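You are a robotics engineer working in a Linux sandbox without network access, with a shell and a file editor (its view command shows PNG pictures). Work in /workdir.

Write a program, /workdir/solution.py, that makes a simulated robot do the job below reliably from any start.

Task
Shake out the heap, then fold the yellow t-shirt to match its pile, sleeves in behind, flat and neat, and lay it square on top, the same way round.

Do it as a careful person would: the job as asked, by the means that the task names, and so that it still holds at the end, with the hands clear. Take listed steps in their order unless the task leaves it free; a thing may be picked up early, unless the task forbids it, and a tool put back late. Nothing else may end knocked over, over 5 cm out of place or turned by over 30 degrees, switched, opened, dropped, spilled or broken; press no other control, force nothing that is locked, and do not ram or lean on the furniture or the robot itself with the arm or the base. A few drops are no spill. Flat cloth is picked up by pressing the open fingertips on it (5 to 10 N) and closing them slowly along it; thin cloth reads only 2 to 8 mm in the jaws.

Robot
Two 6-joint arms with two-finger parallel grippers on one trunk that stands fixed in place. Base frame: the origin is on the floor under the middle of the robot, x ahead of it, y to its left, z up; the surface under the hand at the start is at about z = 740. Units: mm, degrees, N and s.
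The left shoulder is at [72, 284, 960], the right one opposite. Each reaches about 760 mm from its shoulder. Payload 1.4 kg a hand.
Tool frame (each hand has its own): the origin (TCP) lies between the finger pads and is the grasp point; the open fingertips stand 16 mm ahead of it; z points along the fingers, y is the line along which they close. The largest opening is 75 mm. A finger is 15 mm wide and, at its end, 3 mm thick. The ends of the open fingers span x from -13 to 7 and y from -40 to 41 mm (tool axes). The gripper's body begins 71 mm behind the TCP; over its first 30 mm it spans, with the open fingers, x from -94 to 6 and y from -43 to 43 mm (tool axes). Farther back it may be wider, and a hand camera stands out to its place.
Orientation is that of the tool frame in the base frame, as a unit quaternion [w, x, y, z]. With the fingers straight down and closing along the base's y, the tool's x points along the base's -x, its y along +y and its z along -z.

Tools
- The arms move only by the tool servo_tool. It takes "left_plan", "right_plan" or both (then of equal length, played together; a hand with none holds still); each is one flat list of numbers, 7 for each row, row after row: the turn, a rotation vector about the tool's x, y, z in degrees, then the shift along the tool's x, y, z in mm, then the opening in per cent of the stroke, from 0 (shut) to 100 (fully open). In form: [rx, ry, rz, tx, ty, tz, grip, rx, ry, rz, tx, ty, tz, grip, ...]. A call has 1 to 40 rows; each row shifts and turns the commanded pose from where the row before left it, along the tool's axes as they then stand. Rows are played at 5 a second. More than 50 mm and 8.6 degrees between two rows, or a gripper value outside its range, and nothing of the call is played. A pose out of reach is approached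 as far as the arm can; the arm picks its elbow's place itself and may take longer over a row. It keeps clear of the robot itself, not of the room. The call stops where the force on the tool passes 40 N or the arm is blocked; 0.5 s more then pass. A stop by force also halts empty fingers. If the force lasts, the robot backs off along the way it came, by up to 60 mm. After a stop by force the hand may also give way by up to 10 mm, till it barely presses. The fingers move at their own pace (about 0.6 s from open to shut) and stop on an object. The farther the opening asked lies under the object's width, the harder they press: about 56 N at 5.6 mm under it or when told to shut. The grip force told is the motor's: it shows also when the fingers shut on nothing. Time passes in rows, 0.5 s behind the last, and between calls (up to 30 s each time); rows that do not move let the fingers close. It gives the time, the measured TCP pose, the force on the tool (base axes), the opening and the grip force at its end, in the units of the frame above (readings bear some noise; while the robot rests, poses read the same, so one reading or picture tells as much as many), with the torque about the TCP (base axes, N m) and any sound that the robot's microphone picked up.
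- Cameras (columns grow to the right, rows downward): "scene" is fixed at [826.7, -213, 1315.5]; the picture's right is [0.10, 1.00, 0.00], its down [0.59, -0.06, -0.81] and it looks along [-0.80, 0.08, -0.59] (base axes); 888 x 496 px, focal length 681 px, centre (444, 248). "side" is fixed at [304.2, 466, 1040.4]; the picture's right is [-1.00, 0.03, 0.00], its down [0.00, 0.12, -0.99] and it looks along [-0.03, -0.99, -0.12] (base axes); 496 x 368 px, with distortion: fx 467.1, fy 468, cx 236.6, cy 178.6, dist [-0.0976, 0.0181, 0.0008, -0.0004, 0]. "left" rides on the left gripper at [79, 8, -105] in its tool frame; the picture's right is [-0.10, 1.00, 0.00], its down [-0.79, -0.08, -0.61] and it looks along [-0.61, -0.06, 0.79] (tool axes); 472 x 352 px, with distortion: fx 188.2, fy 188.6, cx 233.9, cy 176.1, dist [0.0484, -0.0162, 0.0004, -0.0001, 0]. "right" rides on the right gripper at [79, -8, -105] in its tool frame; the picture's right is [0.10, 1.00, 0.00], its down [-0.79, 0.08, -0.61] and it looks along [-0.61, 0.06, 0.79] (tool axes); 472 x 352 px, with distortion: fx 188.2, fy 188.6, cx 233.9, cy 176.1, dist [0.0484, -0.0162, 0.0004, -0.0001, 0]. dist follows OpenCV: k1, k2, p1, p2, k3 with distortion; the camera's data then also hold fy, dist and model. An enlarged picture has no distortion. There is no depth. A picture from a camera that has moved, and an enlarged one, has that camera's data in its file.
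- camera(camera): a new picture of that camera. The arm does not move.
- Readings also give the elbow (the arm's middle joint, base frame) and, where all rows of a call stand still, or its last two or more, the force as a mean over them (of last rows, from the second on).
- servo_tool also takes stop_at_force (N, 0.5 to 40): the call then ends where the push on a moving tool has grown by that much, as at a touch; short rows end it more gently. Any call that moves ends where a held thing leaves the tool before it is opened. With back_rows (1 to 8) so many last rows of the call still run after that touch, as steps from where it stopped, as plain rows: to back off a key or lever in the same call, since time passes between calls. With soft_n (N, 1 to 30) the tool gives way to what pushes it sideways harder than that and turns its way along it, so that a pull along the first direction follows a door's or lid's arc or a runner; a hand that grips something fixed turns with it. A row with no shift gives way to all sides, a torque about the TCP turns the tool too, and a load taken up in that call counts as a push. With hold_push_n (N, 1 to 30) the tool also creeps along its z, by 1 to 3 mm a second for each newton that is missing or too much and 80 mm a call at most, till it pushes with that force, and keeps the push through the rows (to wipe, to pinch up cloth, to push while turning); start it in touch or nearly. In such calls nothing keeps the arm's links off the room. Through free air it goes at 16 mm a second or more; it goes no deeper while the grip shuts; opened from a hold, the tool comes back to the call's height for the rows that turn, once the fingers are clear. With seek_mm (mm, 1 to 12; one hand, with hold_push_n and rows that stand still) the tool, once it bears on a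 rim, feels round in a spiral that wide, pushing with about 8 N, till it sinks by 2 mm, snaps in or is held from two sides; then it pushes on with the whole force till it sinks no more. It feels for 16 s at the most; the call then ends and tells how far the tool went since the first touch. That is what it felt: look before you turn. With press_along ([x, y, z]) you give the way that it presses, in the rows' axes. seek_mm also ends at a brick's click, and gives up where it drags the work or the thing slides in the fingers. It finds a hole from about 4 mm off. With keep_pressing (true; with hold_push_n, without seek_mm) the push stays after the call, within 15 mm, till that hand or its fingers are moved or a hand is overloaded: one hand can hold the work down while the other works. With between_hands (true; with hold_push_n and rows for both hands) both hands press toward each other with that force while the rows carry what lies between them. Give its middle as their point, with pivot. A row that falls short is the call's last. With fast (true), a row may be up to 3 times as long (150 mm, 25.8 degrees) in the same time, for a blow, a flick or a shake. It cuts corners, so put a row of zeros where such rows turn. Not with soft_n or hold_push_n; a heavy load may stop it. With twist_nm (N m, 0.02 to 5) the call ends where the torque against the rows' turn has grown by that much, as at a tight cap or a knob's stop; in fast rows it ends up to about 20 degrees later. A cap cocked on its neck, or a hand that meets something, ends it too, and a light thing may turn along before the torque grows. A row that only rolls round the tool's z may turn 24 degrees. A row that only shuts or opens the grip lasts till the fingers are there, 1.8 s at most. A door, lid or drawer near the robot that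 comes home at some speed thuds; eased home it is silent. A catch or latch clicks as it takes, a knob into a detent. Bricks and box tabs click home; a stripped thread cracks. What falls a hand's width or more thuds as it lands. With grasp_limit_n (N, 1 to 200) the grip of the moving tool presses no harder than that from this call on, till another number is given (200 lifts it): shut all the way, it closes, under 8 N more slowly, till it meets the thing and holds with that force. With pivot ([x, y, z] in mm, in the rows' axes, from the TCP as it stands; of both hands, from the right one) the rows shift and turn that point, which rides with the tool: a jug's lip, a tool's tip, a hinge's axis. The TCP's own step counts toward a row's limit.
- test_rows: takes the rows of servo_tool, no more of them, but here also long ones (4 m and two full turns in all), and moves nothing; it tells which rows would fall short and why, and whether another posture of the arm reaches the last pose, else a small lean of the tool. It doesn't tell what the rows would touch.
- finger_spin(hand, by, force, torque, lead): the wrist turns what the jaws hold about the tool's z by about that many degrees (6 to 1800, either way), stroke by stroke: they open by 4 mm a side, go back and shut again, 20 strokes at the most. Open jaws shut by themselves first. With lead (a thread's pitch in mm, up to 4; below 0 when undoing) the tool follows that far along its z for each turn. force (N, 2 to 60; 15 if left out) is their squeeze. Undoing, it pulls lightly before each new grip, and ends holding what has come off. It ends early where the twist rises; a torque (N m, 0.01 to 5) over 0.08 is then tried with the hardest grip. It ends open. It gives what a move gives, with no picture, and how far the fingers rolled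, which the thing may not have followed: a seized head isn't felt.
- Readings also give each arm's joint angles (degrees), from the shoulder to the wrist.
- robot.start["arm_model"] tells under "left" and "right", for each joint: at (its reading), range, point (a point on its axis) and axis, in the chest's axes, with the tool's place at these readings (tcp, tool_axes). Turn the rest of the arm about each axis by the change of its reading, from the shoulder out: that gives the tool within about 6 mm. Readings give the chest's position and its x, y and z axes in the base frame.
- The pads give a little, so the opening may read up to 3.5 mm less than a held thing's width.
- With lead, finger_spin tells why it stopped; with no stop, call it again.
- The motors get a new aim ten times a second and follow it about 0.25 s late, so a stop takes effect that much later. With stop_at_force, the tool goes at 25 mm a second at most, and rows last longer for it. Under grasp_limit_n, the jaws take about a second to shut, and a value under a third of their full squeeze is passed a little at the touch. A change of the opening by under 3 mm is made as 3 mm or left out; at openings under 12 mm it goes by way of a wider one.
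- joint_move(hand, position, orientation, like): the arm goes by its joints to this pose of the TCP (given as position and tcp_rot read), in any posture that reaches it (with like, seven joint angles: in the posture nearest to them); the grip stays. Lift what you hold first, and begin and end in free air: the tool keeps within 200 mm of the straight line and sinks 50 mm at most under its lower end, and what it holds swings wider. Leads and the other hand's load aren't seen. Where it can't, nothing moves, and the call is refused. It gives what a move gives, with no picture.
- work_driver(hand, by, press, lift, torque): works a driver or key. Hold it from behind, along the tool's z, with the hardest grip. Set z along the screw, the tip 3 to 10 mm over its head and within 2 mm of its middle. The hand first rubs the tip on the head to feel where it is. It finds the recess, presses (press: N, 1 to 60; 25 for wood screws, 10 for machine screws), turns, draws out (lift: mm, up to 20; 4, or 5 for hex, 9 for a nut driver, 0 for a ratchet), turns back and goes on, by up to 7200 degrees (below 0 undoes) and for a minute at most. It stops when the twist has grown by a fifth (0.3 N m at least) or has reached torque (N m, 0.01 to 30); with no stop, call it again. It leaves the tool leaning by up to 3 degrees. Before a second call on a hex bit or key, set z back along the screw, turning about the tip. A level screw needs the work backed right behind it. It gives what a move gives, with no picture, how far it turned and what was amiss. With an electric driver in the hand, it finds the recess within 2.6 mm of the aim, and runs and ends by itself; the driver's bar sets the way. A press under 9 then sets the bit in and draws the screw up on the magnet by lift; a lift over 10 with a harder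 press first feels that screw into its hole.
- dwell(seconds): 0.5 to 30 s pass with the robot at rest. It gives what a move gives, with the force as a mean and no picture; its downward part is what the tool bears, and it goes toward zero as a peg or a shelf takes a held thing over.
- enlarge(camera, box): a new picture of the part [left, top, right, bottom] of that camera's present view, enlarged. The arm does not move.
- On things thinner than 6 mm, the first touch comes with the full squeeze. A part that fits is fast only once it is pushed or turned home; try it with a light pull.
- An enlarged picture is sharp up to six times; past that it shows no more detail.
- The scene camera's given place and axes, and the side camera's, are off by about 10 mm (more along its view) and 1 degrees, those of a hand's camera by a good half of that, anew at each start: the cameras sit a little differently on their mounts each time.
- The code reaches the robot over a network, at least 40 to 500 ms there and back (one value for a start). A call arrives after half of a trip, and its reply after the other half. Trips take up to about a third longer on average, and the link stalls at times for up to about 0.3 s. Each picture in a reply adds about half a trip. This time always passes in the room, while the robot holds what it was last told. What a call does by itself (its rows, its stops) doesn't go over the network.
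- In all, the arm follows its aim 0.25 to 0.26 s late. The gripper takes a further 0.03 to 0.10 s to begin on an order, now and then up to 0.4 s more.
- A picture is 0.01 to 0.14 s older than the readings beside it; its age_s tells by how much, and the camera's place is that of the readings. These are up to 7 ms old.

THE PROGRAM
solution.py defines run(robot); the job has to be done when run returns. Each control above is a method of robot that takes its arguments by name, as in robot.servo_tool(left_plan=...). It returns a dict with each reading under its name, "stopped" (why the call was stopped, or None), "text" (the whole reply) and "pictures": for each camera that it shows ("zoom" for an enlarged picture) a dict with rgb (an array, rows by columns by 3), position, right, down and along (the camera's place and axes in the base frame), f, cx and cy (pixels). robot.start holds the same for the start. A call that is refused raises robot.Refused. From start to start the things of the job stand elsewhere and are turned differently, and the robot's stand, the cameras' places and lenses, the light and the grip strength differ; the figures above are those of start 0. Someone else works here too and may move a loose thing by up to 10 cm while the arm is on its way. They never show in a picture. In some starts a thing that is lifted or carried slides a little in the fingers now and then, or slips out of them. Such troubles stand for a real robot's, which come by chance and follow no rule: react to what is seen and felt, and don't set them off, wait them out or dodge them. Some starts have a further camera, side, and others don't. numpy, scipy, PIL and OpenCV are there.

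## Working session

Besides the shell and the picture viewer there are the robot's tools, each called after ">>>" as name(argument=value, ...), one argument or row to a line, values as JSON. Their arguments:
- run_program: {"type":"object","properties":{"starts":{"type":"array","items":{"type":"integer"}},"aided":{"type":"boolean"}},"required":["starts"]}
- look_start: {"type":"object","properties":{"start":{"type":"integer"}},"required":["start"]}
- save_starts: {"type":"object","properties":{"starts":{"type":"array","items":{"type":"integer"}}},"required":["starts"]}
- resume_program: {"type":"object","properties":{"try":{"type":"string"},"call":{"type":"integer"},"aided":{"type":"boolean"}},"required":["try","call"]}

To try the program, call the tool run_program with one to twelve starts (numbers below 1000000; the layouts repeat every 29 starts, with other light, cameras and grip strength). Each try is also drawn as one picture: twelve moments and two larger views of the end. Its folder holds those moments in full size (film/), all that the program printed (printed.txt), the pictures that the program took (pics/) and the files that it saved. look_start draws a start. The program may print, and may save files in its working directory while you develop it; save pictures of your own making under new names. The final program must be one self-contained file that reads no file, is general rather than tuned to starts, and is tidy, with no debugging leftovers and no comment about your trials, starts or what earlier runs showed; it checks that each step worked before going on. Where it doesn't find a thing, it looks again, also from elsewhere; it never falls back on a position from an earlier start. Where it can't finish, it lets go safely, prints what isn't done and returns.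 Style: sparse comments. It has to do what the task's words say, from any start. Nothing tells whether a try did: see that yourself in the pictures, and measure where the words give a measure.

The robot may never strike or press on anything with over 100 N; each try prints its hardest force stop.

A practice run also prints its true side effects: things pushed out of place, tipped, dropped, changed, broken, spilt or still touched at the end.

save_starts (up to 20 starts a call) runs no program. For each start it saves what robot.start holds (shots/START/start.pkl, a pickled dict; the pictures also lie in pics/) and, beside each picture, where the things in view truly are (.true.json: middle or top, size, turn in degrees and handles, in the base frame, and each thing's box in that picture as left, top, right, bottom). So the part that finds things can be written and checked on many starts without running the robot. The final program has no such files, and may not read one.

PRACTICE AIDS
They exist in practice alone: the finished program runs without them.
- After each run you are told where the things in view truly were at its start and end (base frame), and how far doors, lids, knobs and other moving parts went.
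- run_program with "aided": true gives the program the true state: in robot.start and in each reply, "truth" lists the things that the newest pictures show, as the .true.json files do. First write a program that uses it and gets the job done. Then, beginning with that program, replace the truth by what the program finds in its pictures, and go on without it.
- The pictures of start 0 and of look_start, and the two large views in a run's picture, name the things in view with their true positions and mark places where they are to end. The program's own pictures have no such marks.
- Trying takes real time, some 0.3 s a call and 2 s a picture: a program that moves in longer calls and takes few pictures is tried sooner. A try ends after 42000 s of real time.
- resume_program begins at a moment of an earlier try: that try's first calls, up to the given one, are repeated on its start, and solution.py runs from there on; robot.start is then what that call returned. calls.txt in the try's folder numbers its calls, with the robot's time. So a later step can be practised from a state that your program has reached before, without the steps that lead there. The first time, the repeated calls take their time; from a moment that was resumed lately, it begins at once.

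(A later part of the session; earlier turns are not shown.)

View /workdir/v/a.jpg

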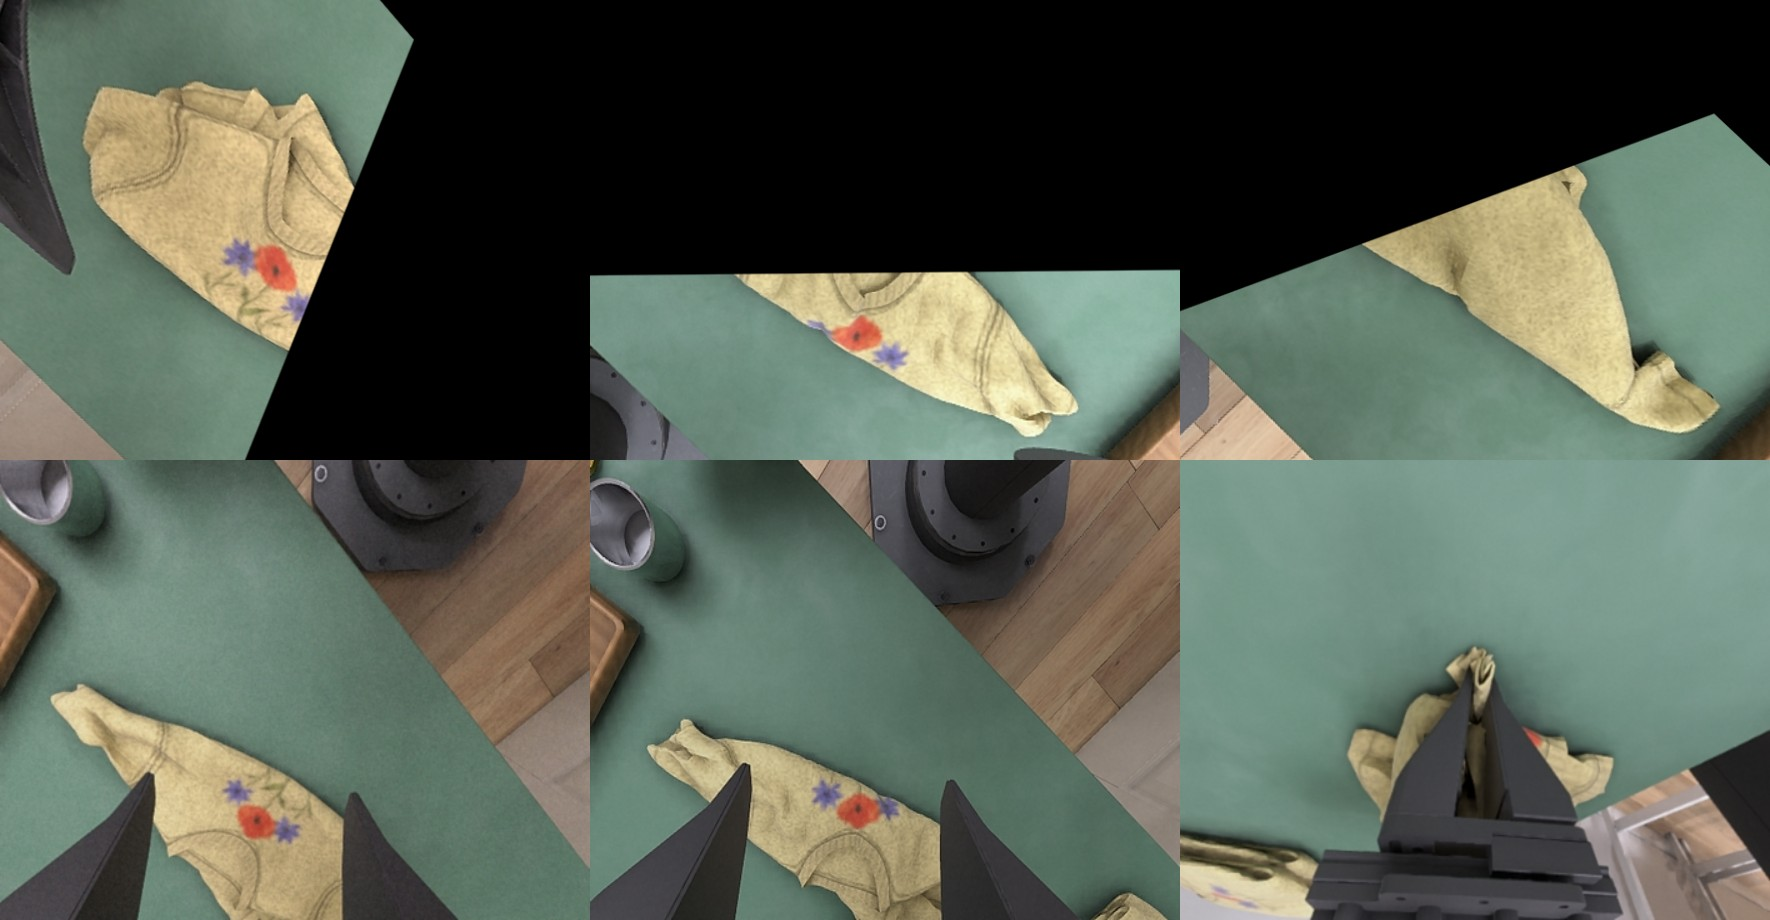

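```bash
cd /workdir; ls; ls dev runs | head -100; cat dev/p_geo.py
```

```text
dev
pics
runs
shots
solution.py
start0
v
dev:
M10.pkl
M13.pkl
M19.pkl
M21.pkl
M27.pkl
M28.pkl
X10.pkl
X19.pkl
X21.pkl
ba.py
ba2.py
e1.py
e2.py
e3.py
e4.py
e5.py
kin.py
lib0.py
p_geo.py
sh.py
t_cal.py
vis.py

runs:
002_start1
004_start0
005_start0
006_start0
007_start0
007_start1
007_start2
007_start3
007_start4
007_start5
007_start6
007_start7
007_start8
007_start9
008_start10
008_start13
008_start19
008_start21
008_start27
008_start28
009_start0
009_start12
009_start3
009_start4
009_start7
009_start9
import cv2
import numpy as np
from scipy import ndimage
from scipy.optimize import least_squares, minimize
from scipy.spatial.transform import Rotation

TABLE = 740.0
TIP = 16.0
X, Y, UP = np.eye(3)
BASE = {"left": np.array([60.0, 300.0, 960.0]), "right": np.array([60.0, -300.0, 960.0])}
UPPER, FORE, ELBOW_KINK = 264.0, 252.2, 13.76
WRIST_TO_TCP = np.array([44.0, 0.0, 166.4])


class Failed(Exception):
    pass


# ---------------------------------------------------------------- geometry

def unit(v):
    v = np.asarray(v, float)
    return v / (np.linalg.norm(v) + 1e-12)


def rot(axis, deg):
    return cv2.Rodrigues(unit(axis) * np.radians(deg))[0]


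def rotvec(R):
    return np.degrees(Rotation.from_matrix(R).as_rotvec())


def turned(deg):
    return Rotation.from_rotvec(np.radians(deg)).as_matrix()


def heading(v):
    return np.degrees(np.arctan2(v[1], v[0]))


def toward(deg):
    return np.array([np.cos(np.radians(deg)), np.sin(np.radians(deg))])


def wrap(deg, period=360.0):
    return (deg + period / 2) % period - period / 2


def left_of(v):
    return np.array([-v[1], v[0]])


def at(xy, height=0.0):
    return np.array([xy[0], xy[1], TABLE + height])


def aim(head, lean=0.0, roll=0.0):
    """Tool axes: fingers down, leaning out toward a heading, then rolled about themselves."""
    return rot(UP, head) @ rot(Y, -lean) @ np.diag([-1.0, 1.0, -1.0]) @ rot(UP, roll)


def forward(hand, q):
    R = rot(UP, q[0])
    p = BASE[hand] + R @ [20.0, 0, 0]
    for angle, link in zip(q[1:4], ([0, 0, UPPER], [-60.0, 0, 245.0], [0, 0, 74.0])):
        R = R @ rot(Y, angle)
        p = p + R @ link
    R = R @ rot(X, -q[4]) @ rot(UP, q[5])
    return p + R @ WRIST_TO_TCP, R


def inverse(hand, p, R):
    """Joint angles for a pose, and by how many mm the arm could still stretch."""
    w = p - R @ WRIST_TO_TCP - BASE[hand]
    base = heading(w)
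    x, _, z = R.T @ rot(UP, base)
    pitch = np.arctan2(z[0], z[2]) % (2 * np.pi)
    r = np.hypot(w[0], w[1]) - 20 - 74 * np.sin(pitch)
    h = w[2] - 74 * np.cos(pitch)
    d = np.hypot(r, h)
    bend = np.arccos(np.clip((d * d - UPPER ** 2 - FORE ** 2) / (2 * UPPER * FORE), -1, 1))
    shoulder = np.arctan2(r, h) - np.arctan2(FORE * np.sin(bend), UPPER + FORE * np.cos(bend))
    elbow = bend + np.radians(ELBOW_KINK)
    x0 = np.array([np.cos(pitch), 0, -np.sin(pitch)])
    roll = np.arctan2(np.cross(x0, x) @ z, x0 @ x)
    rest = np.degrees([shoulder, elbow, pitch - shoulder - elbow, np.arcsin(np.clip(z[1], -1, 1)), roll])
    return np.r_[base, rest], UPPER + FORE - d


def slack(hand, p, R):
    """Margin to the nearest limit of reach or of a joint; negative when out of reach."""
    q, spare = inverse(hand, p, R)
    return min(2 * spare, 118 - q[1], q[1] + 55, 155 - q[2], 88 - abs(q[3]), 88 - abs(q[4]), 116 - abs(q[5]))


# ---------------------------------------------------------------- cameras

def orthonormal(M):
    u, _, vt = np.linalg.svd(M)
    return u @ vt


def nominal_mount(hand):
    s = 1.0 if hand == "left" else -1.0
    axes = np.array([[-0.0995 * s, 0.995, 0.0], [-0.787, -0.079 * s, -0.612], [-0.609, -0.061 * s, 0.791]])
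    return np.array([79.0, 7.5 * s, -105.0]), orthonormal(axes.T)


class View:
    def __init__(self, picture, hand=None):
        self.rgb = np.ascontiguousarray(picture["rgb"])
        self.K = np.array([[picture["f"], 0, picture["cx"]], [0, picture.get("fy", picture["f"]), picture["cy"]], [0, 0, 1.0]])
        self.dist = np.zeros(5) if picture.get("dist") is None else np.asarray(picture["dist"], float)
        self.p = np.asarray(picture["position"], float)
        self.R = orthonormal(np.column_stack([picture["right"], picture["down"], picture["along"]]))
        if hand:
            place, axes = nominal_mount(hand)
            tool = self.R @ axes.T
            self.q = inverse(hand, self.p - tool @ place, tool)[0]

    def project(self, points):
        c = (np.asarray(points, float) - self.p) @ self.R
        z = np.maximum(c[..., 2], 1e-6)
        x, y = c[..., 0] / z, c[..., 1] / z
        r2 = x * x + y * y
        k1, k2, p1, p2 = self.dist[:4]
        s = 1 + k1 * r2 + k2 * r2 * r2
        u = self.K[0, 0] * (x * s + 2 * p1 * x * y + p2 * (r2 + 2 * x * x)) + self.K[0, 2]
        v = self.K[1, 1] * (y * s + p1 * (r2 + 2 * y * y) + 2 * p2 * x * y) + self.K[1, 2]
        return np.where((r2 < 2.6)[..., None], np.stack([u, v], -1), -1000.0)

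    def bearings(self, pixels):
        xy = cv2.undistortPoints(np.asarray(pixels, float).reshape(-1, 1, 2), self.K, self.dist).reshape(-1, 2)
        b = np.column_stack([xy, np.ones(len(xy))])
        return b / np.linalg.norm(b, axis=1, keepdims=True)

    def on_plane(self, pixels, height=0.0):
        rays = self.bearings(pixels) @ self.R.T
        return self.p[:2] + rays[:, :2] * ((TABLE + height - self.p[2]) / np.minimum(rays[:, 2:], -1e-3))


class Calibration:
    """Joint offsets, sag under gravity and the camera's seat, found from the hand's own pictures."""

    SPREAD = np.r_[[1.5, 1.5, 1.5, 2.0, 4.0], [8.0] * 3, [0.6] * 3, [0.4] * 4]
    MEAN = np.r_[np.zeros(11), 0.3, 0.0, 0.6, -0.6]

    def __init__(self, hand):
        self.hand = hand
        self.x = self.MEAN.copy()

    def error(self, q):
        s, e, w, yaw = np.radians(q[1:5])
        hand = np.sin(s + e + w) * np.cos(yaw)
        fore = np.sin(s + e - 0.24) + 0.4 * hand
        load = np.array([np.sin(s) + 0.7 * fore, fore, hand, -np.cos(s + e + w) * np.sin(yaw)])
        return np.r_[0.0, self.x[:4] + self.x[11:] * load, self.x[4]]

    def true_pose(self, p, R):
        q = inverse(self.hand, p, R)[0]
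        return forward(self.hand, q + self.error(q))

    def read_pose(self, p, R):
        q = inverse(self.hand, p, R)[0]
        return forward(self.hand, q - self.error(q))

    def mount(self):
        place, axes = nominal_mount(self.hand)
        return place + self.x[5:8], turned(self.x[8:11]) @ axes

    def correct(self, view):
        p, R = forward(self.hand, view.q + self.error(view.q))
        place, axes = self.mount()
        view.p, view.R = p + R @ place, R @ axes
        return view

    def fit(self, views, gripper):
        i, j, a, b = matches(views, gripper)
        tips = views[0].bearings(fingertips(gripper))
        where = np.array([[-3.0, -39.0, TIP], [-3.0, 39.0, TIP]])

        def residuals(x):
            self.x = x
            for v in views:
                self.correct(v)
            P, R = np.array([v.p for v in views]), np.array([v.R for v in views])
            ra, rb = np.einsum("nij,nj->ni", R[i], a), np.einsum("nij,nj->ni", R[j], b)
            na, nb = np.cross(P[i] - P[j], ra), np.cross(P[i] - P[j], rb)
            off = 190 * np.sum(na * rb, 1) / np.sqrt(np.sum(na * na + nb * nb, 1) + 1)
            place, axes = self.mount()
            miss = np.cross(where - place, tips @ axes.T).ravel()
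            return off, np.r_[miss * 3, (x - self.MEAN) / self.SPREAD * 2]

        x = self.x
        for scale in (4.0, 1.5, 0.7):
            def robust(x):
                off, rest = residuals(x)
                return np.r_[np.sign(off) * scale * np.sqrt(np.log1p((off / scale) ** 2)), rest]
            x = least_squares(robust, x, x_scale=self.SPREAD, max_nfev=15).x
        return np.median(np.abs(residuals(x)[0]))


def gripper_mask(views):
    """The hand's own parts: dark and unchanged through all the views."""
    stack = np.array([cv2.GaussianBlur(v.rgb, (3, 3), 0) for v in views]).astype(np.float32)
    stack /= np.percentile(stack, 90)
    dark = np.percentile(stack.max(3), 75, axis=0)
    level = cv2.threshold((np.clip(dark, 0, 1) * 255).astype(np.uint8), 0, 1, cv2.THRESH_OTSU)[1]
    labels, _ = ndimage.label(level == 0)
    h, w = labels.shape
    return ndimage.binary_fill_holes(labels == np.bincount(labels[-h // 5:, w // 3:-w // 3].ravel())[1:].argmax() + 1)


def fingertips(gripper):
    top = np.where(gripper.any(0), gripper.argmax(0), len(gripper))
    middle = int(np.mean(np.nonzero(top < top.min() + 60)))
    tips = []
    for side in (np.arange(middle), np.arange(middle, len(top))):
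        row = top[side].min()
        tips.append([side[top[side] <= row + 2].mean(), row - 0.5])
    return np.array(tips)


def matches(views, gripper):
    free = (~ndimage.binary_dilation(gripper, iterations=4)).astype(np.uint8)
    sift = cv2.SIFT_create(1200, contrastThreshold=0.008)
    found = []
    for v in views:
        points, d = sift.detectAndCompute(cv2.cvtColor(v.rgb, cv2.COLOR_RGB2GRAY), free)
        found.append((v.bearings(np.array([k.pt for k in points]) - 0.25), np.sqrt(d / d.sum(1, keepdims=True))))
    pairs = []
    for i, (bi, di) in enumerate(found):
        for j, (bj, dj) in enumerate(found[:i]):
            m = np.array([(a.queryIdx, a.trainIdx) for a, b in cv2.BFMatcher().knnMatch(di, dj, k=2) if a.distance < 0.78 * b.distance])
            if len(m) < 12:
                continue
            a, b = bi[m[:, 0]], bj[m[:, 1]]
            _, good = cv2.findEssentialMat(a[:, :2] / a[:, 2:], b[:, :2] / b[:, 2:], np.eye(3), cv2.RANSAC, 0.999, 1 / 190)
            if good is not None and good.sum() >= 10:
                keep = np.nonzero(good.ravel())[0]
                keep = keep[::1 + len(keep) // 50]
                pairs += [(i, j, a[k], b[k]) for k in keep]
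    if len(pairs) < 100:
        raise Failed("too few landmarks to calibrate the hand camera")
    return [np.array(column) for column in zip(*pairs)]
```

```bash
cd /workdir; cat dev/lib0.py; echo ------; cat dev/t_cal.py; echo -----; cat dev/e5.py; echo ----; cat dev/vis.py; cat dev/sh.py
```

```text
import pickle
import numpy as np
import cv2
from scipy.spatial.transform import Rotation as Rot

np.set_printoptions(precision=1, suppress=True, linewidth=200)
HANDS = ("left", "right")
BASE = {"left": np.array([60.0, 300.0, 960.0]), "right": np.array([60.0, -300.0, 960.0])}
UP = np.array([0.0, 0.0, 1.0])


def unit(v):
    v = np.asarray(v, float)
    return v / (np.linalg.norm(v) + 1e-12)


def rot(axis, deg):
    return Rot.from_rotvec(unit(axis) * np.radians(deg)).as_matrix()


DOWN = np.diag([-1.0, 1.0, -1.0])


def aim(heading, lean=0.0, roll=0.0):
    return rot(UP, heading) @ rot([0, 1, 0], -lean) @ DOWN @ rot(UP, roll)


def joints(hand, p, R):
    w = p - R @ [44.0, 0.0, 166.4] - BASE[hand]
    b = np.arctan2(w[1], w[0])
    Rb = rot(UP, np.degrees(b))
    z = Rb.T @ R[:, 2]
    yaw = np.arcsin(np.clip(z[1], -1, 1))
    pitch = np.arctan2(z[0], z[2]) % (2 * np.pi)
    r = np.hypot(w[0], w[1]) - 20 - 74 * np.sin(pitch)
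    h = w[2] - 74 * np.cos(pitch)
    d = np.hypot(r, h)
    c = np.clip((d * d - 264 ** 2 - 252.2 ** 2) / (2 * 264 * 252.2), -1, 1)
    bend = np.arccos(c)
    s = np.arctan2(r, h) - np.arctan2(252.2 * np.sin(bend), 264 + 252.2 * np.cos(bend))
    e = bend + np.radians(13.76)
    x0 = np.array([np.cos(pitch), 0, -np.sin(pitch)])
    x = Rb.T @ R[:, 0]
    roll = np.arctan2(np.cross(x0, x) @ z, x0 @ x)
    return np.degrees([b, s, e, pitch - s - e, yaw, roll]), d


def pose_of(reply, hand):
    w, x, y, z = reply[hand + "_tcp_rot"]
    return np.array(reply[hand + "_position"], float), Rot.from_quat([x, y, z, w]).as_matrix()


class Rig:
    def __init__(self, robot):
        self.robot = robot
        self.last = robot.start
        self.cmd = {h: pose_of(robot.start, h) for h in HANDS}
        self.grip = {h: min(100.0, robot.start[h + "_opening"] / 0.75) for h in HANDS}
        self.log = []

    def note(self, tag, r):
        self.log.append((tag, r))
        pickle.dump((tag, {k: v for k, v in r.items()}, dict(self.cmd)), open("rec_%03d.pkl" % len(self.log), "wb"))

    def pose(self, hand):
        return pose_of(self.last, hand)

    def show(self, tag, hands=HANDS):
        for h in hands:
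            p, R = self.pose(h)
            print("%-10s t=%.1f %-5s p" % (tag, self.last["time"], h), p, "err", p - self.cmd[h][0],
                  np.degrees(Rot.from_matrix(R @ self.cmd[h][1].T).as_rotvec()), "F", self.last[h + "_ft_force"],
                  "open", self.last[h + "_opening"], "q", self.last[h + "_joint angles"], self.last["stopped"])

    def move(self, step=40.0, turn=8.0, tail=0, **goals):
        opts = {k: goals.pop(k) for k in list(goals) if k not in HANDS}
        legs = max(len(g) for g in goals.values())
        rows = {h: [] for h in goals}
        for i in range(legs):
            n = 1
            for h, g in goals.items():
                p, R, _ = g[min(i, len(g) - 1)]
                p0, R0 = self.cmd[h]
                n = max(n, int(np.ceil(np.linalg.norm(p - p0) / step)),
                        int(np.ceil(np.degrees(Rot.from_matrix(R0.T @ R).magnitude()) / turn)))
            for h, g in goals.items():
                p, R, grip = g[min(i, len(g) - 1)]
                p0, R0 = self.cmd[h]
                rv = Rot.from_matrix(R0.T @ R).as_rotvec() / n
                g0 = self.grip[h]
                grip = g0 if grip is None else grip
                for k in range(n):
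                    Rk = R0 @ Rot.from_rotvec(rv * k).as_matrix()
                    rows[h].append([*np.degrees(rv), *(Rk.T @ (p - p0) / n), g0 + (grip - g0) * (k + 1) / n])
                self.cmd[h] = (np.array(p, float), R)
                self.grip[h] = grip
        for h in rows:
            rows[h] += [[0] * 6 + [self.grip[h]]] * tail
        total = len(next(iter(rows.values())))
        for a in range(0, total, 40):
            self.last = self.robot.servo_tool(**{h + "_plan": [float(v) for r in rows[h][a:a + 40] for v in r] for h in rows}, **opts)
            if self.last["stopped"]:
                break
        return self.last


def slack(hand, p, R):
    (b, s, e, w, yaw, roll), d = joints(hand, p, R)
    return min((516.2 - d) * 3, 118 - s, s + 60, 160 - e, 88 - abs(w), 88 - abs(yaw), 118 - abs(roll))


def radial(hand, p):
    return np.degrees(np.arctan2(p[1] - BASE[hand][1], p[0] - BASE[hand][0]))


def upright(hand, p, roll=0.0, least=0.0):
    p = np.array(p, float)
    for lean in np.arange(least, 120, 2.0):
        R = aim(radial(hand, p), lean, roll)
        if slack(hand, p, R) > 6:
            return R
    raise ValueError("unreachable %s %s" % (hand, p))


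def tab(u, v, z):
    return np.array([(u + v) / 2 ** .5, (u - v) / 2 ** .5, z])


LOG = open("log.txt", "w", buffering=1)


def say(*a):
    print(*a, file=LOG)


def shirt(r):
    for t in r.get("truth", []):
        if "own_corners" in t:
            return t


def _show(self, tag, hands=("right",)):
    for h in hands:
        p, R = self.pose(h)
        say("%-8s t=%.1f %s" % (tag, self.last["time"], h[0]), p, "err", p - self.cmd[h][0],
            np.degrees(Rot.from_matrix(R @ self.cmd[h][1].T).as_rotvec()), "F", self.last[h + "_ft_force"],
            "open", self.last[h + "_opening"], self.last["stopped"])


def _pic(self, tag, *cams):
    for c in cams:
        r = self.robot.camera(camera=c)
        self.note(tag + " " + c, r)
        self.truth = shirt(r) or getattr(self, "truth", None)
    t = self.truth
    if t:
        say(tag, t["own_corners"], t["neck"], t["lies_open"], t["top_z"])
    return r


def _zoom(self, tag, cam, box):
    r = self.robot.enlarge(camera=cam, box=[int(v) for v in box])
    self.note(tag + " z" + cam, r)
    return r


Rig.show, Rig.pic, Rig.zoom = _show, _pic, _zoom


def which(robot):
    table = {0: [270.4, -22.9, 985.1, 264.1, -293.0, 982.9], 1: [272.0, -12.9, 985.1, 293.8, -356.4, 983.1], 2: [269.3, -33.0, 985.1, 318.3, -431.6, 983.5], 3: [302.5, 302.1, 981.9, 263.9, -291.6, 982.4], 4: [271.3, -16.7, 985.3, 262.5, -293.9, 982.7], 5: [305.7, 297.9, 982.8, 280.9, -393.2, 983.1], 6: [269.6, -38.9, 985.6, 261.9, -296.2, 983.0], 7: [272.3, -7.2, 985.1, 242.2, -308.6, 1024.0], 8: [271.4, 11.7, 984.9, 280.1, -277.0, 1032.7], 9: [271.4, 1.0, 985.1, 264.3, -290.9, 982.4], 10: [270.7, -20.7, 985.3, 301.9, -360.0, 983.1], 11: [302.8, 299.7, 982.5, 289.8, -335.6, 983.4], 12: [270.1, -32.7, 985.9, 332.1, -344.9, 984.2], 13: [305.6, 301.1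, 982.8, 261.7, -361.6, 982.5], 14: [271.6, -1.0, 984.9, 238.6, -362.8, 982.5], 15: [269.9, -14.0, 984.9, 268.6, -288.4, 1009.7], 16: [271.8, -19.9, 985.8, 253.1, -300.3, 1007.7], 17: [271.5, -20.0, 985.6, 266.0, -383.9, 982.8], 18: [272.0, -2.7, 985.1, 249.2, -304.0, 982.5], 19: [274.4, -46.9, 985.1, 323.9, -392.4, 983.3], 20: [271.8, -31.2, 985.5, 328.2, -380.2, 983.2], 21: [305.8, 297.9, 983.9, 331.4, -370.6, 983.3], 22: [271.6, -0.5, 984.9, 245.4, -373.8, 982.6], 23: [269.1, -39.0, 985.7, 280.1, -357.4, 982.8], 24: [272.4, -19.5, 985.5, 270.3, -323.3, 982.4], 25: [305.5, 300.0, 982.4, 279.1, -435.8, 982.9], 26: [270.7, -21.7, 986.0, 247.5, -304.4, 982.6], 27: [270.0, -33.1, 985.9, 244.1, -372.9, 1005.3], 28: [273.0, -19.0, 985.2, 301.4, -407.8, 983.2]}
    key = np.array(robot.start["left_position"] + robot.start["right_position"])
    return min(table, key=lambda s: np.linalg.norm(key - table[s]))
------
from p_geo import *
import glob,pickle,sys,time
from vis import sheet
np.set_printoptions(precision=1,suppress=True,linewidth=200)
def boxerr(views,recs):
    E=[];Ps=[]
    def f(x):
        out=[]
        for v,r in zip(views,recs):
            for t in r['truth']:
                if t['name'] in('wooden caddy','steel pot','folded yellow t-shirt') and 'box' in t:
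                    b=t['box']
                    if min(b)<3 or b[2]>468 or b[3]>345: continue
                    c=np.array([[i,j,k] for i in(-.5,.5) for j in(-.5,.5) for k in(-.5,.5)])*t['size']@rot(UP,t['yaw']).T+t['centre']
                    c=(c-BASE['right'])@rot(UP,x[0]).T+BASE['right']+[0,0,x[1]]
                    uv=v.project(c); 
                    if uv.min()<-500: continue
                    out+=list(np.r_[uv.min(0),uv.max(0)]-b)
        return np.array(out)
    r=least_squares(f,[0,0],loss='soft_l1')
    return r.x,np.median(abs(r.fun)),np.percentile(abs(r.fun),90),len(r.fun)
ims=[]
for s in [10,19,21,27,28,13]:
    R=[pickle.load(open(f,'rb')) for f in sorted(glob.glob('../runs/008_start%d/rec_*.pkl'%s))]
    R=[r for t,r,c in R if t[0]=='r']
    V=[View(r['pictures']['right'],'right') for r in R]
    print(s,'raw',boxerr(V,R))
    for sub in (slice(0,12),slice(12,24),slice(0,32)):
        t0=time.time()
        c=Calibration('right'); g=gripper_mask(V[sub]); e=c.fit(V[sub],g)
        for v in V: c.correct(v)
        print('  ',round(e,2),c.x,boxerr(V,R),round(time.time()-t0))
    im=V[0].rgb.copy(); im[g]//=2; im[g,0]+=100
    for p in fingertips(g): cv2.circle(im,(int(p[0]),int(p[1])),3,(0,0,255))
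    ims.append(im)
sheet(ims,3,'a')
-----

def run(robot):
    g = Rig(robot)
    s = which(robot)
    g.truth = shirt(robot.start)
    idx, opening, force = {0: (0, 60, 6), 7: (2, 60, 6), 9: (3, 60, 4), 3: (0, 40, 6), 4: (3, 100, 8), 12: (2, 40, 3)}[s]
    c = np.array(g.truth["own_corners"][idx])
    mid = np.array(g.truth["centre"])
    inward = unit((mid - c) * [1, 1, 0])
    c = c + inward * 10
    g.move(left=[(np.array([250, 60, 1000.0]), aim(-50, 50), 100)], step=48, turn=8.5)
    head = radial("right", c)
    roll = (head - np.degrees(np.arctan2(inward[1], inward[0])) + 90) % 180 - 90
    R = aim(head, 0, roll)
    p = np.array([c[0], c[1], 756.0])
    g.move(right=[(p + [0, 0, 180], R, opening), (p + [0, 0, 30], R, opening)], step=48, turn=8.5)
    g.show("hover")
    g.pic("hover", "right")
    g.move(right=[(p + [0, 0, 6], R, opening)], step=15)
    g.show("near")
    rows = [[0] * 6 + [opening]] * 4 + [[0] * 6 + [opening * k / 5] for k in (4, 3, 2, 1, 0)]
    g.last = robot.servo_tool(right_plan=[float(v) for r in rows for v in r], hold_push_n=force)
    g.grip["right"] = 0
    g.show("pinch")
    say(g.last["text"].split("chest axes")[1], [l for l in g.last["text"].split("\n") if not l.startswith(("left", "right_"))])
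    g.pic("pinch", "right")
    g.cmd["right"] = g.pose("right")
    top = tab(200, 600, 1290)
    Rt = aim(radial("right", top), 80, 0)
    g.move(right=[(p + [0, 0, 120], R, 0), (np.array([450, -270, 1100.0]), aim(0, 45, 0), 0), (top, Rt, 0)], step=45, turn=8.5)
    g.show("up")
    g.move(right=[(top - [0, 0, 120], Rt, 0), (top, Rt, 0)] * 3 + [(top + [0, 0, 1], Rt, 0)] * 3, step=140, fast=True)
    g.show("shaken")
    g.pic("shaken", "right", "left")
    g.zoom("shaken", "left", [120, 40, 360, 300])
    a = tab(260, 600, 1200)
    b = tab(-100, 600, 800)
    g.move(right=[(a, aim(radial("right", a), 70), 0), (tab(50, 600, 950), upright("right", tab(50, 600, 950)), 0), (b, upright("right", b), 0)], step=35)
    g.show("laid")
    g.move(right=[(b + [0, 0, 5], upright("right", b), 100), (np.array([330, -330, 990]), aim(-6, -8), 100)], step=45)
    g.pic("laid", "right")
    g.zoom("laid", "right", [100, 0, 400, 225])
    g.pic("laid", "scene")
----
import numpy as np, cv2, pickle, json
def project(pic, P):
    d = np.asarray(P,float) - pic['position']
    z = d@np.asarray(pic['along']); x = d@np.asarray(pic['right'])/z; y = d@np.asarray(pic['down'])/z
    r2=x*x+y*y
    if pic.get('dist') is not None:
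        k1,k2,p1,p2,k3=pic['dist']; s=1+k1*r2+k2*r2*r2
        x,y=x*s+2*p1*x*y+p2*(r2+2*x*x), y*s+p1*(r2+2*y*y)+2*p2*x*y
    u=pic['f']*x+pic['cx']; v=pic.get('fy',pic['f'])*y+pic['cy']
    bad=(z<=0)|(r2>2.6)
    return np.where(bad,-9999,u),np.where(bad,-9999,v)
def top(pic,x0=0,x1=1000,y0=-850,y1=250,s=2.0,z=740,grid=True):
    X,Y=np.meshgrid(np.arange(x1,x0,-s),np.arange(y1,y0,-s),indexing='ij')
    u,v=project(pic,np.stack([X,Y,X*0+z],-1))
    im=cv2.remap(pic['rgb'],u.astype(np.float32),v.astype(np.float32),cv2.INTER_LINEAR)
    if grid:
      for x in range(int(np.ceil(x0/100))*100,int(x1),100):
        r=int((x1-x)/s); im[r:r+1,::3]=(255,255,0); cv2.putText(im,str(x),(0,r),0,.4,(255,0,0))
      for y in range(int(np.ceil(y0/100))*100,int(y1),100):
        c=int((y1-y)/s); im[::3,c:c+1]=(255,255,0); cv2.putText(im,str(y),(c,10),0,.4,(255,0,0))
    return im
def sheet(ims,cols,name,w=None):
    if w: ims=[cv2.resize(i,(w,int(i.shape[0]*w/i.shape[1])),interpolation=cv2.INTER_AREA) for i in ims]
    h=max(i.shape[0] for i in ims); w=max(i.shape[1] for i in ims)
    rows=(len(ims)+cols-1)//cols
    out=np.zeros((rows*h,cols*w,3),np.uint8)
    for k,i in enumerate(ims):
        out[k//cols*h:k//cols*h+i.shape[0],k%cols*w:k%cols*w+i.shape[1]]=i
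    cv2.imwrite('/workdir/v/'+name+'.jpg',out[:,:,::-1],[1,90])
import sys,glob,pickle,cv2
from vis import *
# usage: sh.py runpattern[,..] indexes cols width
ims=[]
runs=[r for pat in sys.argv[1].split(',') for r in sorted(glob.glob('/workdir/runs/'+pat))]
sel=sys.argv[2] if len(sys.argv)>2 else ':'
cols=int(sys.argv[3]) if len(sys.argv)>3 else 4
W=int(sys.argv[4]) if len(sys.argv)>4 else 440
for run in runs:
  fs=list(enumerate(sorted(glob.glob(run+'/rec_*.pkl'))))
  if ':' in sel: fs=eval('fs[%s]'%sel)
  else: fs=[fs[int(i)] for i in sel.split(',') if int(i)<len(fs)]
  for k,f in fs:
    t,r,c=pickle.load(open(f,'rb'))
    for n,p in r['pictures'].items():
        im=p['rgb'].copy()
        s=min(W/im.shape[1],W*.75/im.shape[0])
        im=cv2.resize(im,None,fx=s,fy=s,interpolation=cv2.INTER_AREA)
        cv2.putText(im,'%s:%d %s'%(run.split('start')[-1],k,t),(3,14),0,.45,(255,0,0),1); ims.append(im)
sheet(ims,cols,'a')
```

```bash
cd /workdir/dev; python3 sh.py '009_start7,009_start12,009_start9' : 7 280; ls ../runs/009_start7; cat ../runs/009_start7/log.txt; cat ../runs/009_start7/calls.txt; ls ../shots/0/pics; cat ../shots/0/pics/000_right.true.json
```

```text
calls.txt
film
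film.png
log.txt
pics
printed.txt
rec_001.pkl
rec_002.pkl
rec_003.pkl
rec_004.pkl
rec_005.pkl
rec_006.pkl
rec_007.pkl
rec_008.pkl
solution.py
hover    t=6.0 r [ 411.  -335.7  790. ] err [1.9 0.3 4. ] [-0.1 -0.6  0.3] F [-0.2, 0.4, 0.8] open 44.9 None
hover [[326.0, -189.0, 750.0], [365.0, -263.0, 741.0], [410.0, -346.0, 745.0], [432.0, -153.0, 741.0]] [488.0, -274.0, 745.0] 0.21 852.0
near     t=7.0 r [ 410.9 -335.6  766.2] err [1.8 0.4 4.2] [-0.1 -0.6  0.3] F [-0.6, 0.3, 0.8] open 44.9 None
pinch    t=10.4 r [ 410.7 -333.7  756.9] err [ 1.6  2.3 -5.1] [ 0.8 -0.6  0.3] F [-1.8, -0.4, 7.8] open 2.7 None
: [[1.0, 0.0, 0.0001], [0.0, 1.0, -0.0001], [-0.0001, 0.0001, 1.0]] ['time: 10.4', "right joints allow a turn about the tool's z of: [40.0, -200.0]", 'chest position: [-0.1, 0.2, 959.9]', 'chest axes: [[1.0, 0.0, 0.0001], [0.0, 1.0, -0.0001], [-0.0001, 0.0001, 1.0]]']
pinch [[321.0, -191.0, 749.0], [364.0, -268.0, 741.0], [414.0, -340.0, 749.0], [433.0, -152.0, 741.0]] [489.0, -273.0, 746.0] 0.21 844.0
up       t=15.2 r [ 568.3 -274.3 1269.9] err [  2.6   8.5 -20.1] [-0.7  1.8 -0.6] F [-1.9, 0.6, -2.3] open 2.7 None
shaken   t=17.7 r [ 574.1 -275.5 1270.7] err [  8.4   7.3 -20.3] [-0.6  1.2 -0.5] F [-0.1, 0.1, -1.0] open 2.7 None
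shaken [[558.0, -330.0, 814.0], [593.0, -263.0, 959.0], [579.0, -277.0, 1275.0], [548.0, -245.0, 833.0]] [636.0, -245.0, 1053.0] 0.12 1283.0
laid     t=22.9 r [ 353.7 -497.3  796.7] err [ 0.1 -2.3 -3.3] [-1.  -0.2  0.1] F [0.2, -0.2, 0.3] open 2.7 None
laid [[581.0, -311.0, 741.0], [549.0, -311.0, 764.0], [342.0, -515.0, 755.0], [579.0, -207.0, 742.0]] [523.0, -400.0, 755.0] 0.41 787.0
laid [[581.0, -311.0, 741.0], [549.0, -311.0, 764.0], [342.0, -515.0, 755.0], [579.0, -207.0, 742.0]] [523.0, -400.0, 755.0] 0.41 787.0
1 2.4 s servo_tool
2 6.0 s servo_tool
3 6.0 s camera
4 7.0 s servo_tool
5 10.4 s servo_tool
6 10.5 s camera
7 15.2 s servo_tool
8 17.7 s servo_tool
9 17.8 s camera
10 17.9 s camera
11 18.0 s enlarge
12 22.9 s servo_tool
13 24.8 s servo_tool
14 24.9 s camera
15 25.0 s enlarge
16 25.1 s camera
000_left.json
000_left.png
000_left.true.json
000_right.json
000_right.png
000_right.true.json
000_scene.json
000_scene.png
000_scene.true.json
000_side.json
000_side.png
000_side.true.json
{"time_s": 0.0, "things": [{"name": "yellow t-shirt", "centre": [401.0, -243.0, 773.0], "corners": [[399.0, -349.0, 755.0], [493.0, -267.0, 742.0], [435.0, -141.0, 747.0], [302.0, -221.0, 750.0]], "top_z": 852.0, "own_corners": [[326.0, -189.0, 750.0], [365.0, -263.0, 741.0], [410.0, -346.0, 745.0], [432.0, -153.0, 741.0]], "lies_open": 0.21, "neck": [488.0, -274.0, 745.0], "box": [195, 127, 296, 215]}, {"name": "steel pot", "centre": [198.0, -467.0, 768.0], "size": [48.0, 48.0, 56.0], "yaw": 135.0, "tilt": 0, "foot_top_z": [740.0, 796.0], "box": [81, -3, 142, 49]}, {"name": "brass sieve", "centre": [136.0, -508.0, 764.0], "size": [38.0, 38.0, 49.0], "yaw": 135.0, "tilt": 0, "foot_top_z": [740.0, 789.0]}, {"name": "splash ring", "centre": [98.0, -567.0, 747.0], "size": [48.0, 48.0,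 14.0], "yaw": 135.0, "tilt": 0, "foot_top_z": [740.0, 754.0]}, {"name": "washer lid", "centre": [19.0, -589.0, 750.0], "size": [54.0, 54.0, 21.0], "yaw": 135.0, "tilt": 0, "foot_top_z": [740.0, 761.0]}, {"name": "wooden caddy", "centre": [251.0, -675.0, 756.0], "size": [260.0, 260.0, 32.0], "yaw": -135.0, "tilt": 0, "foot_top_z": [740.0, 772.0], "box": [-9, -4, 112, 154]}]}
```

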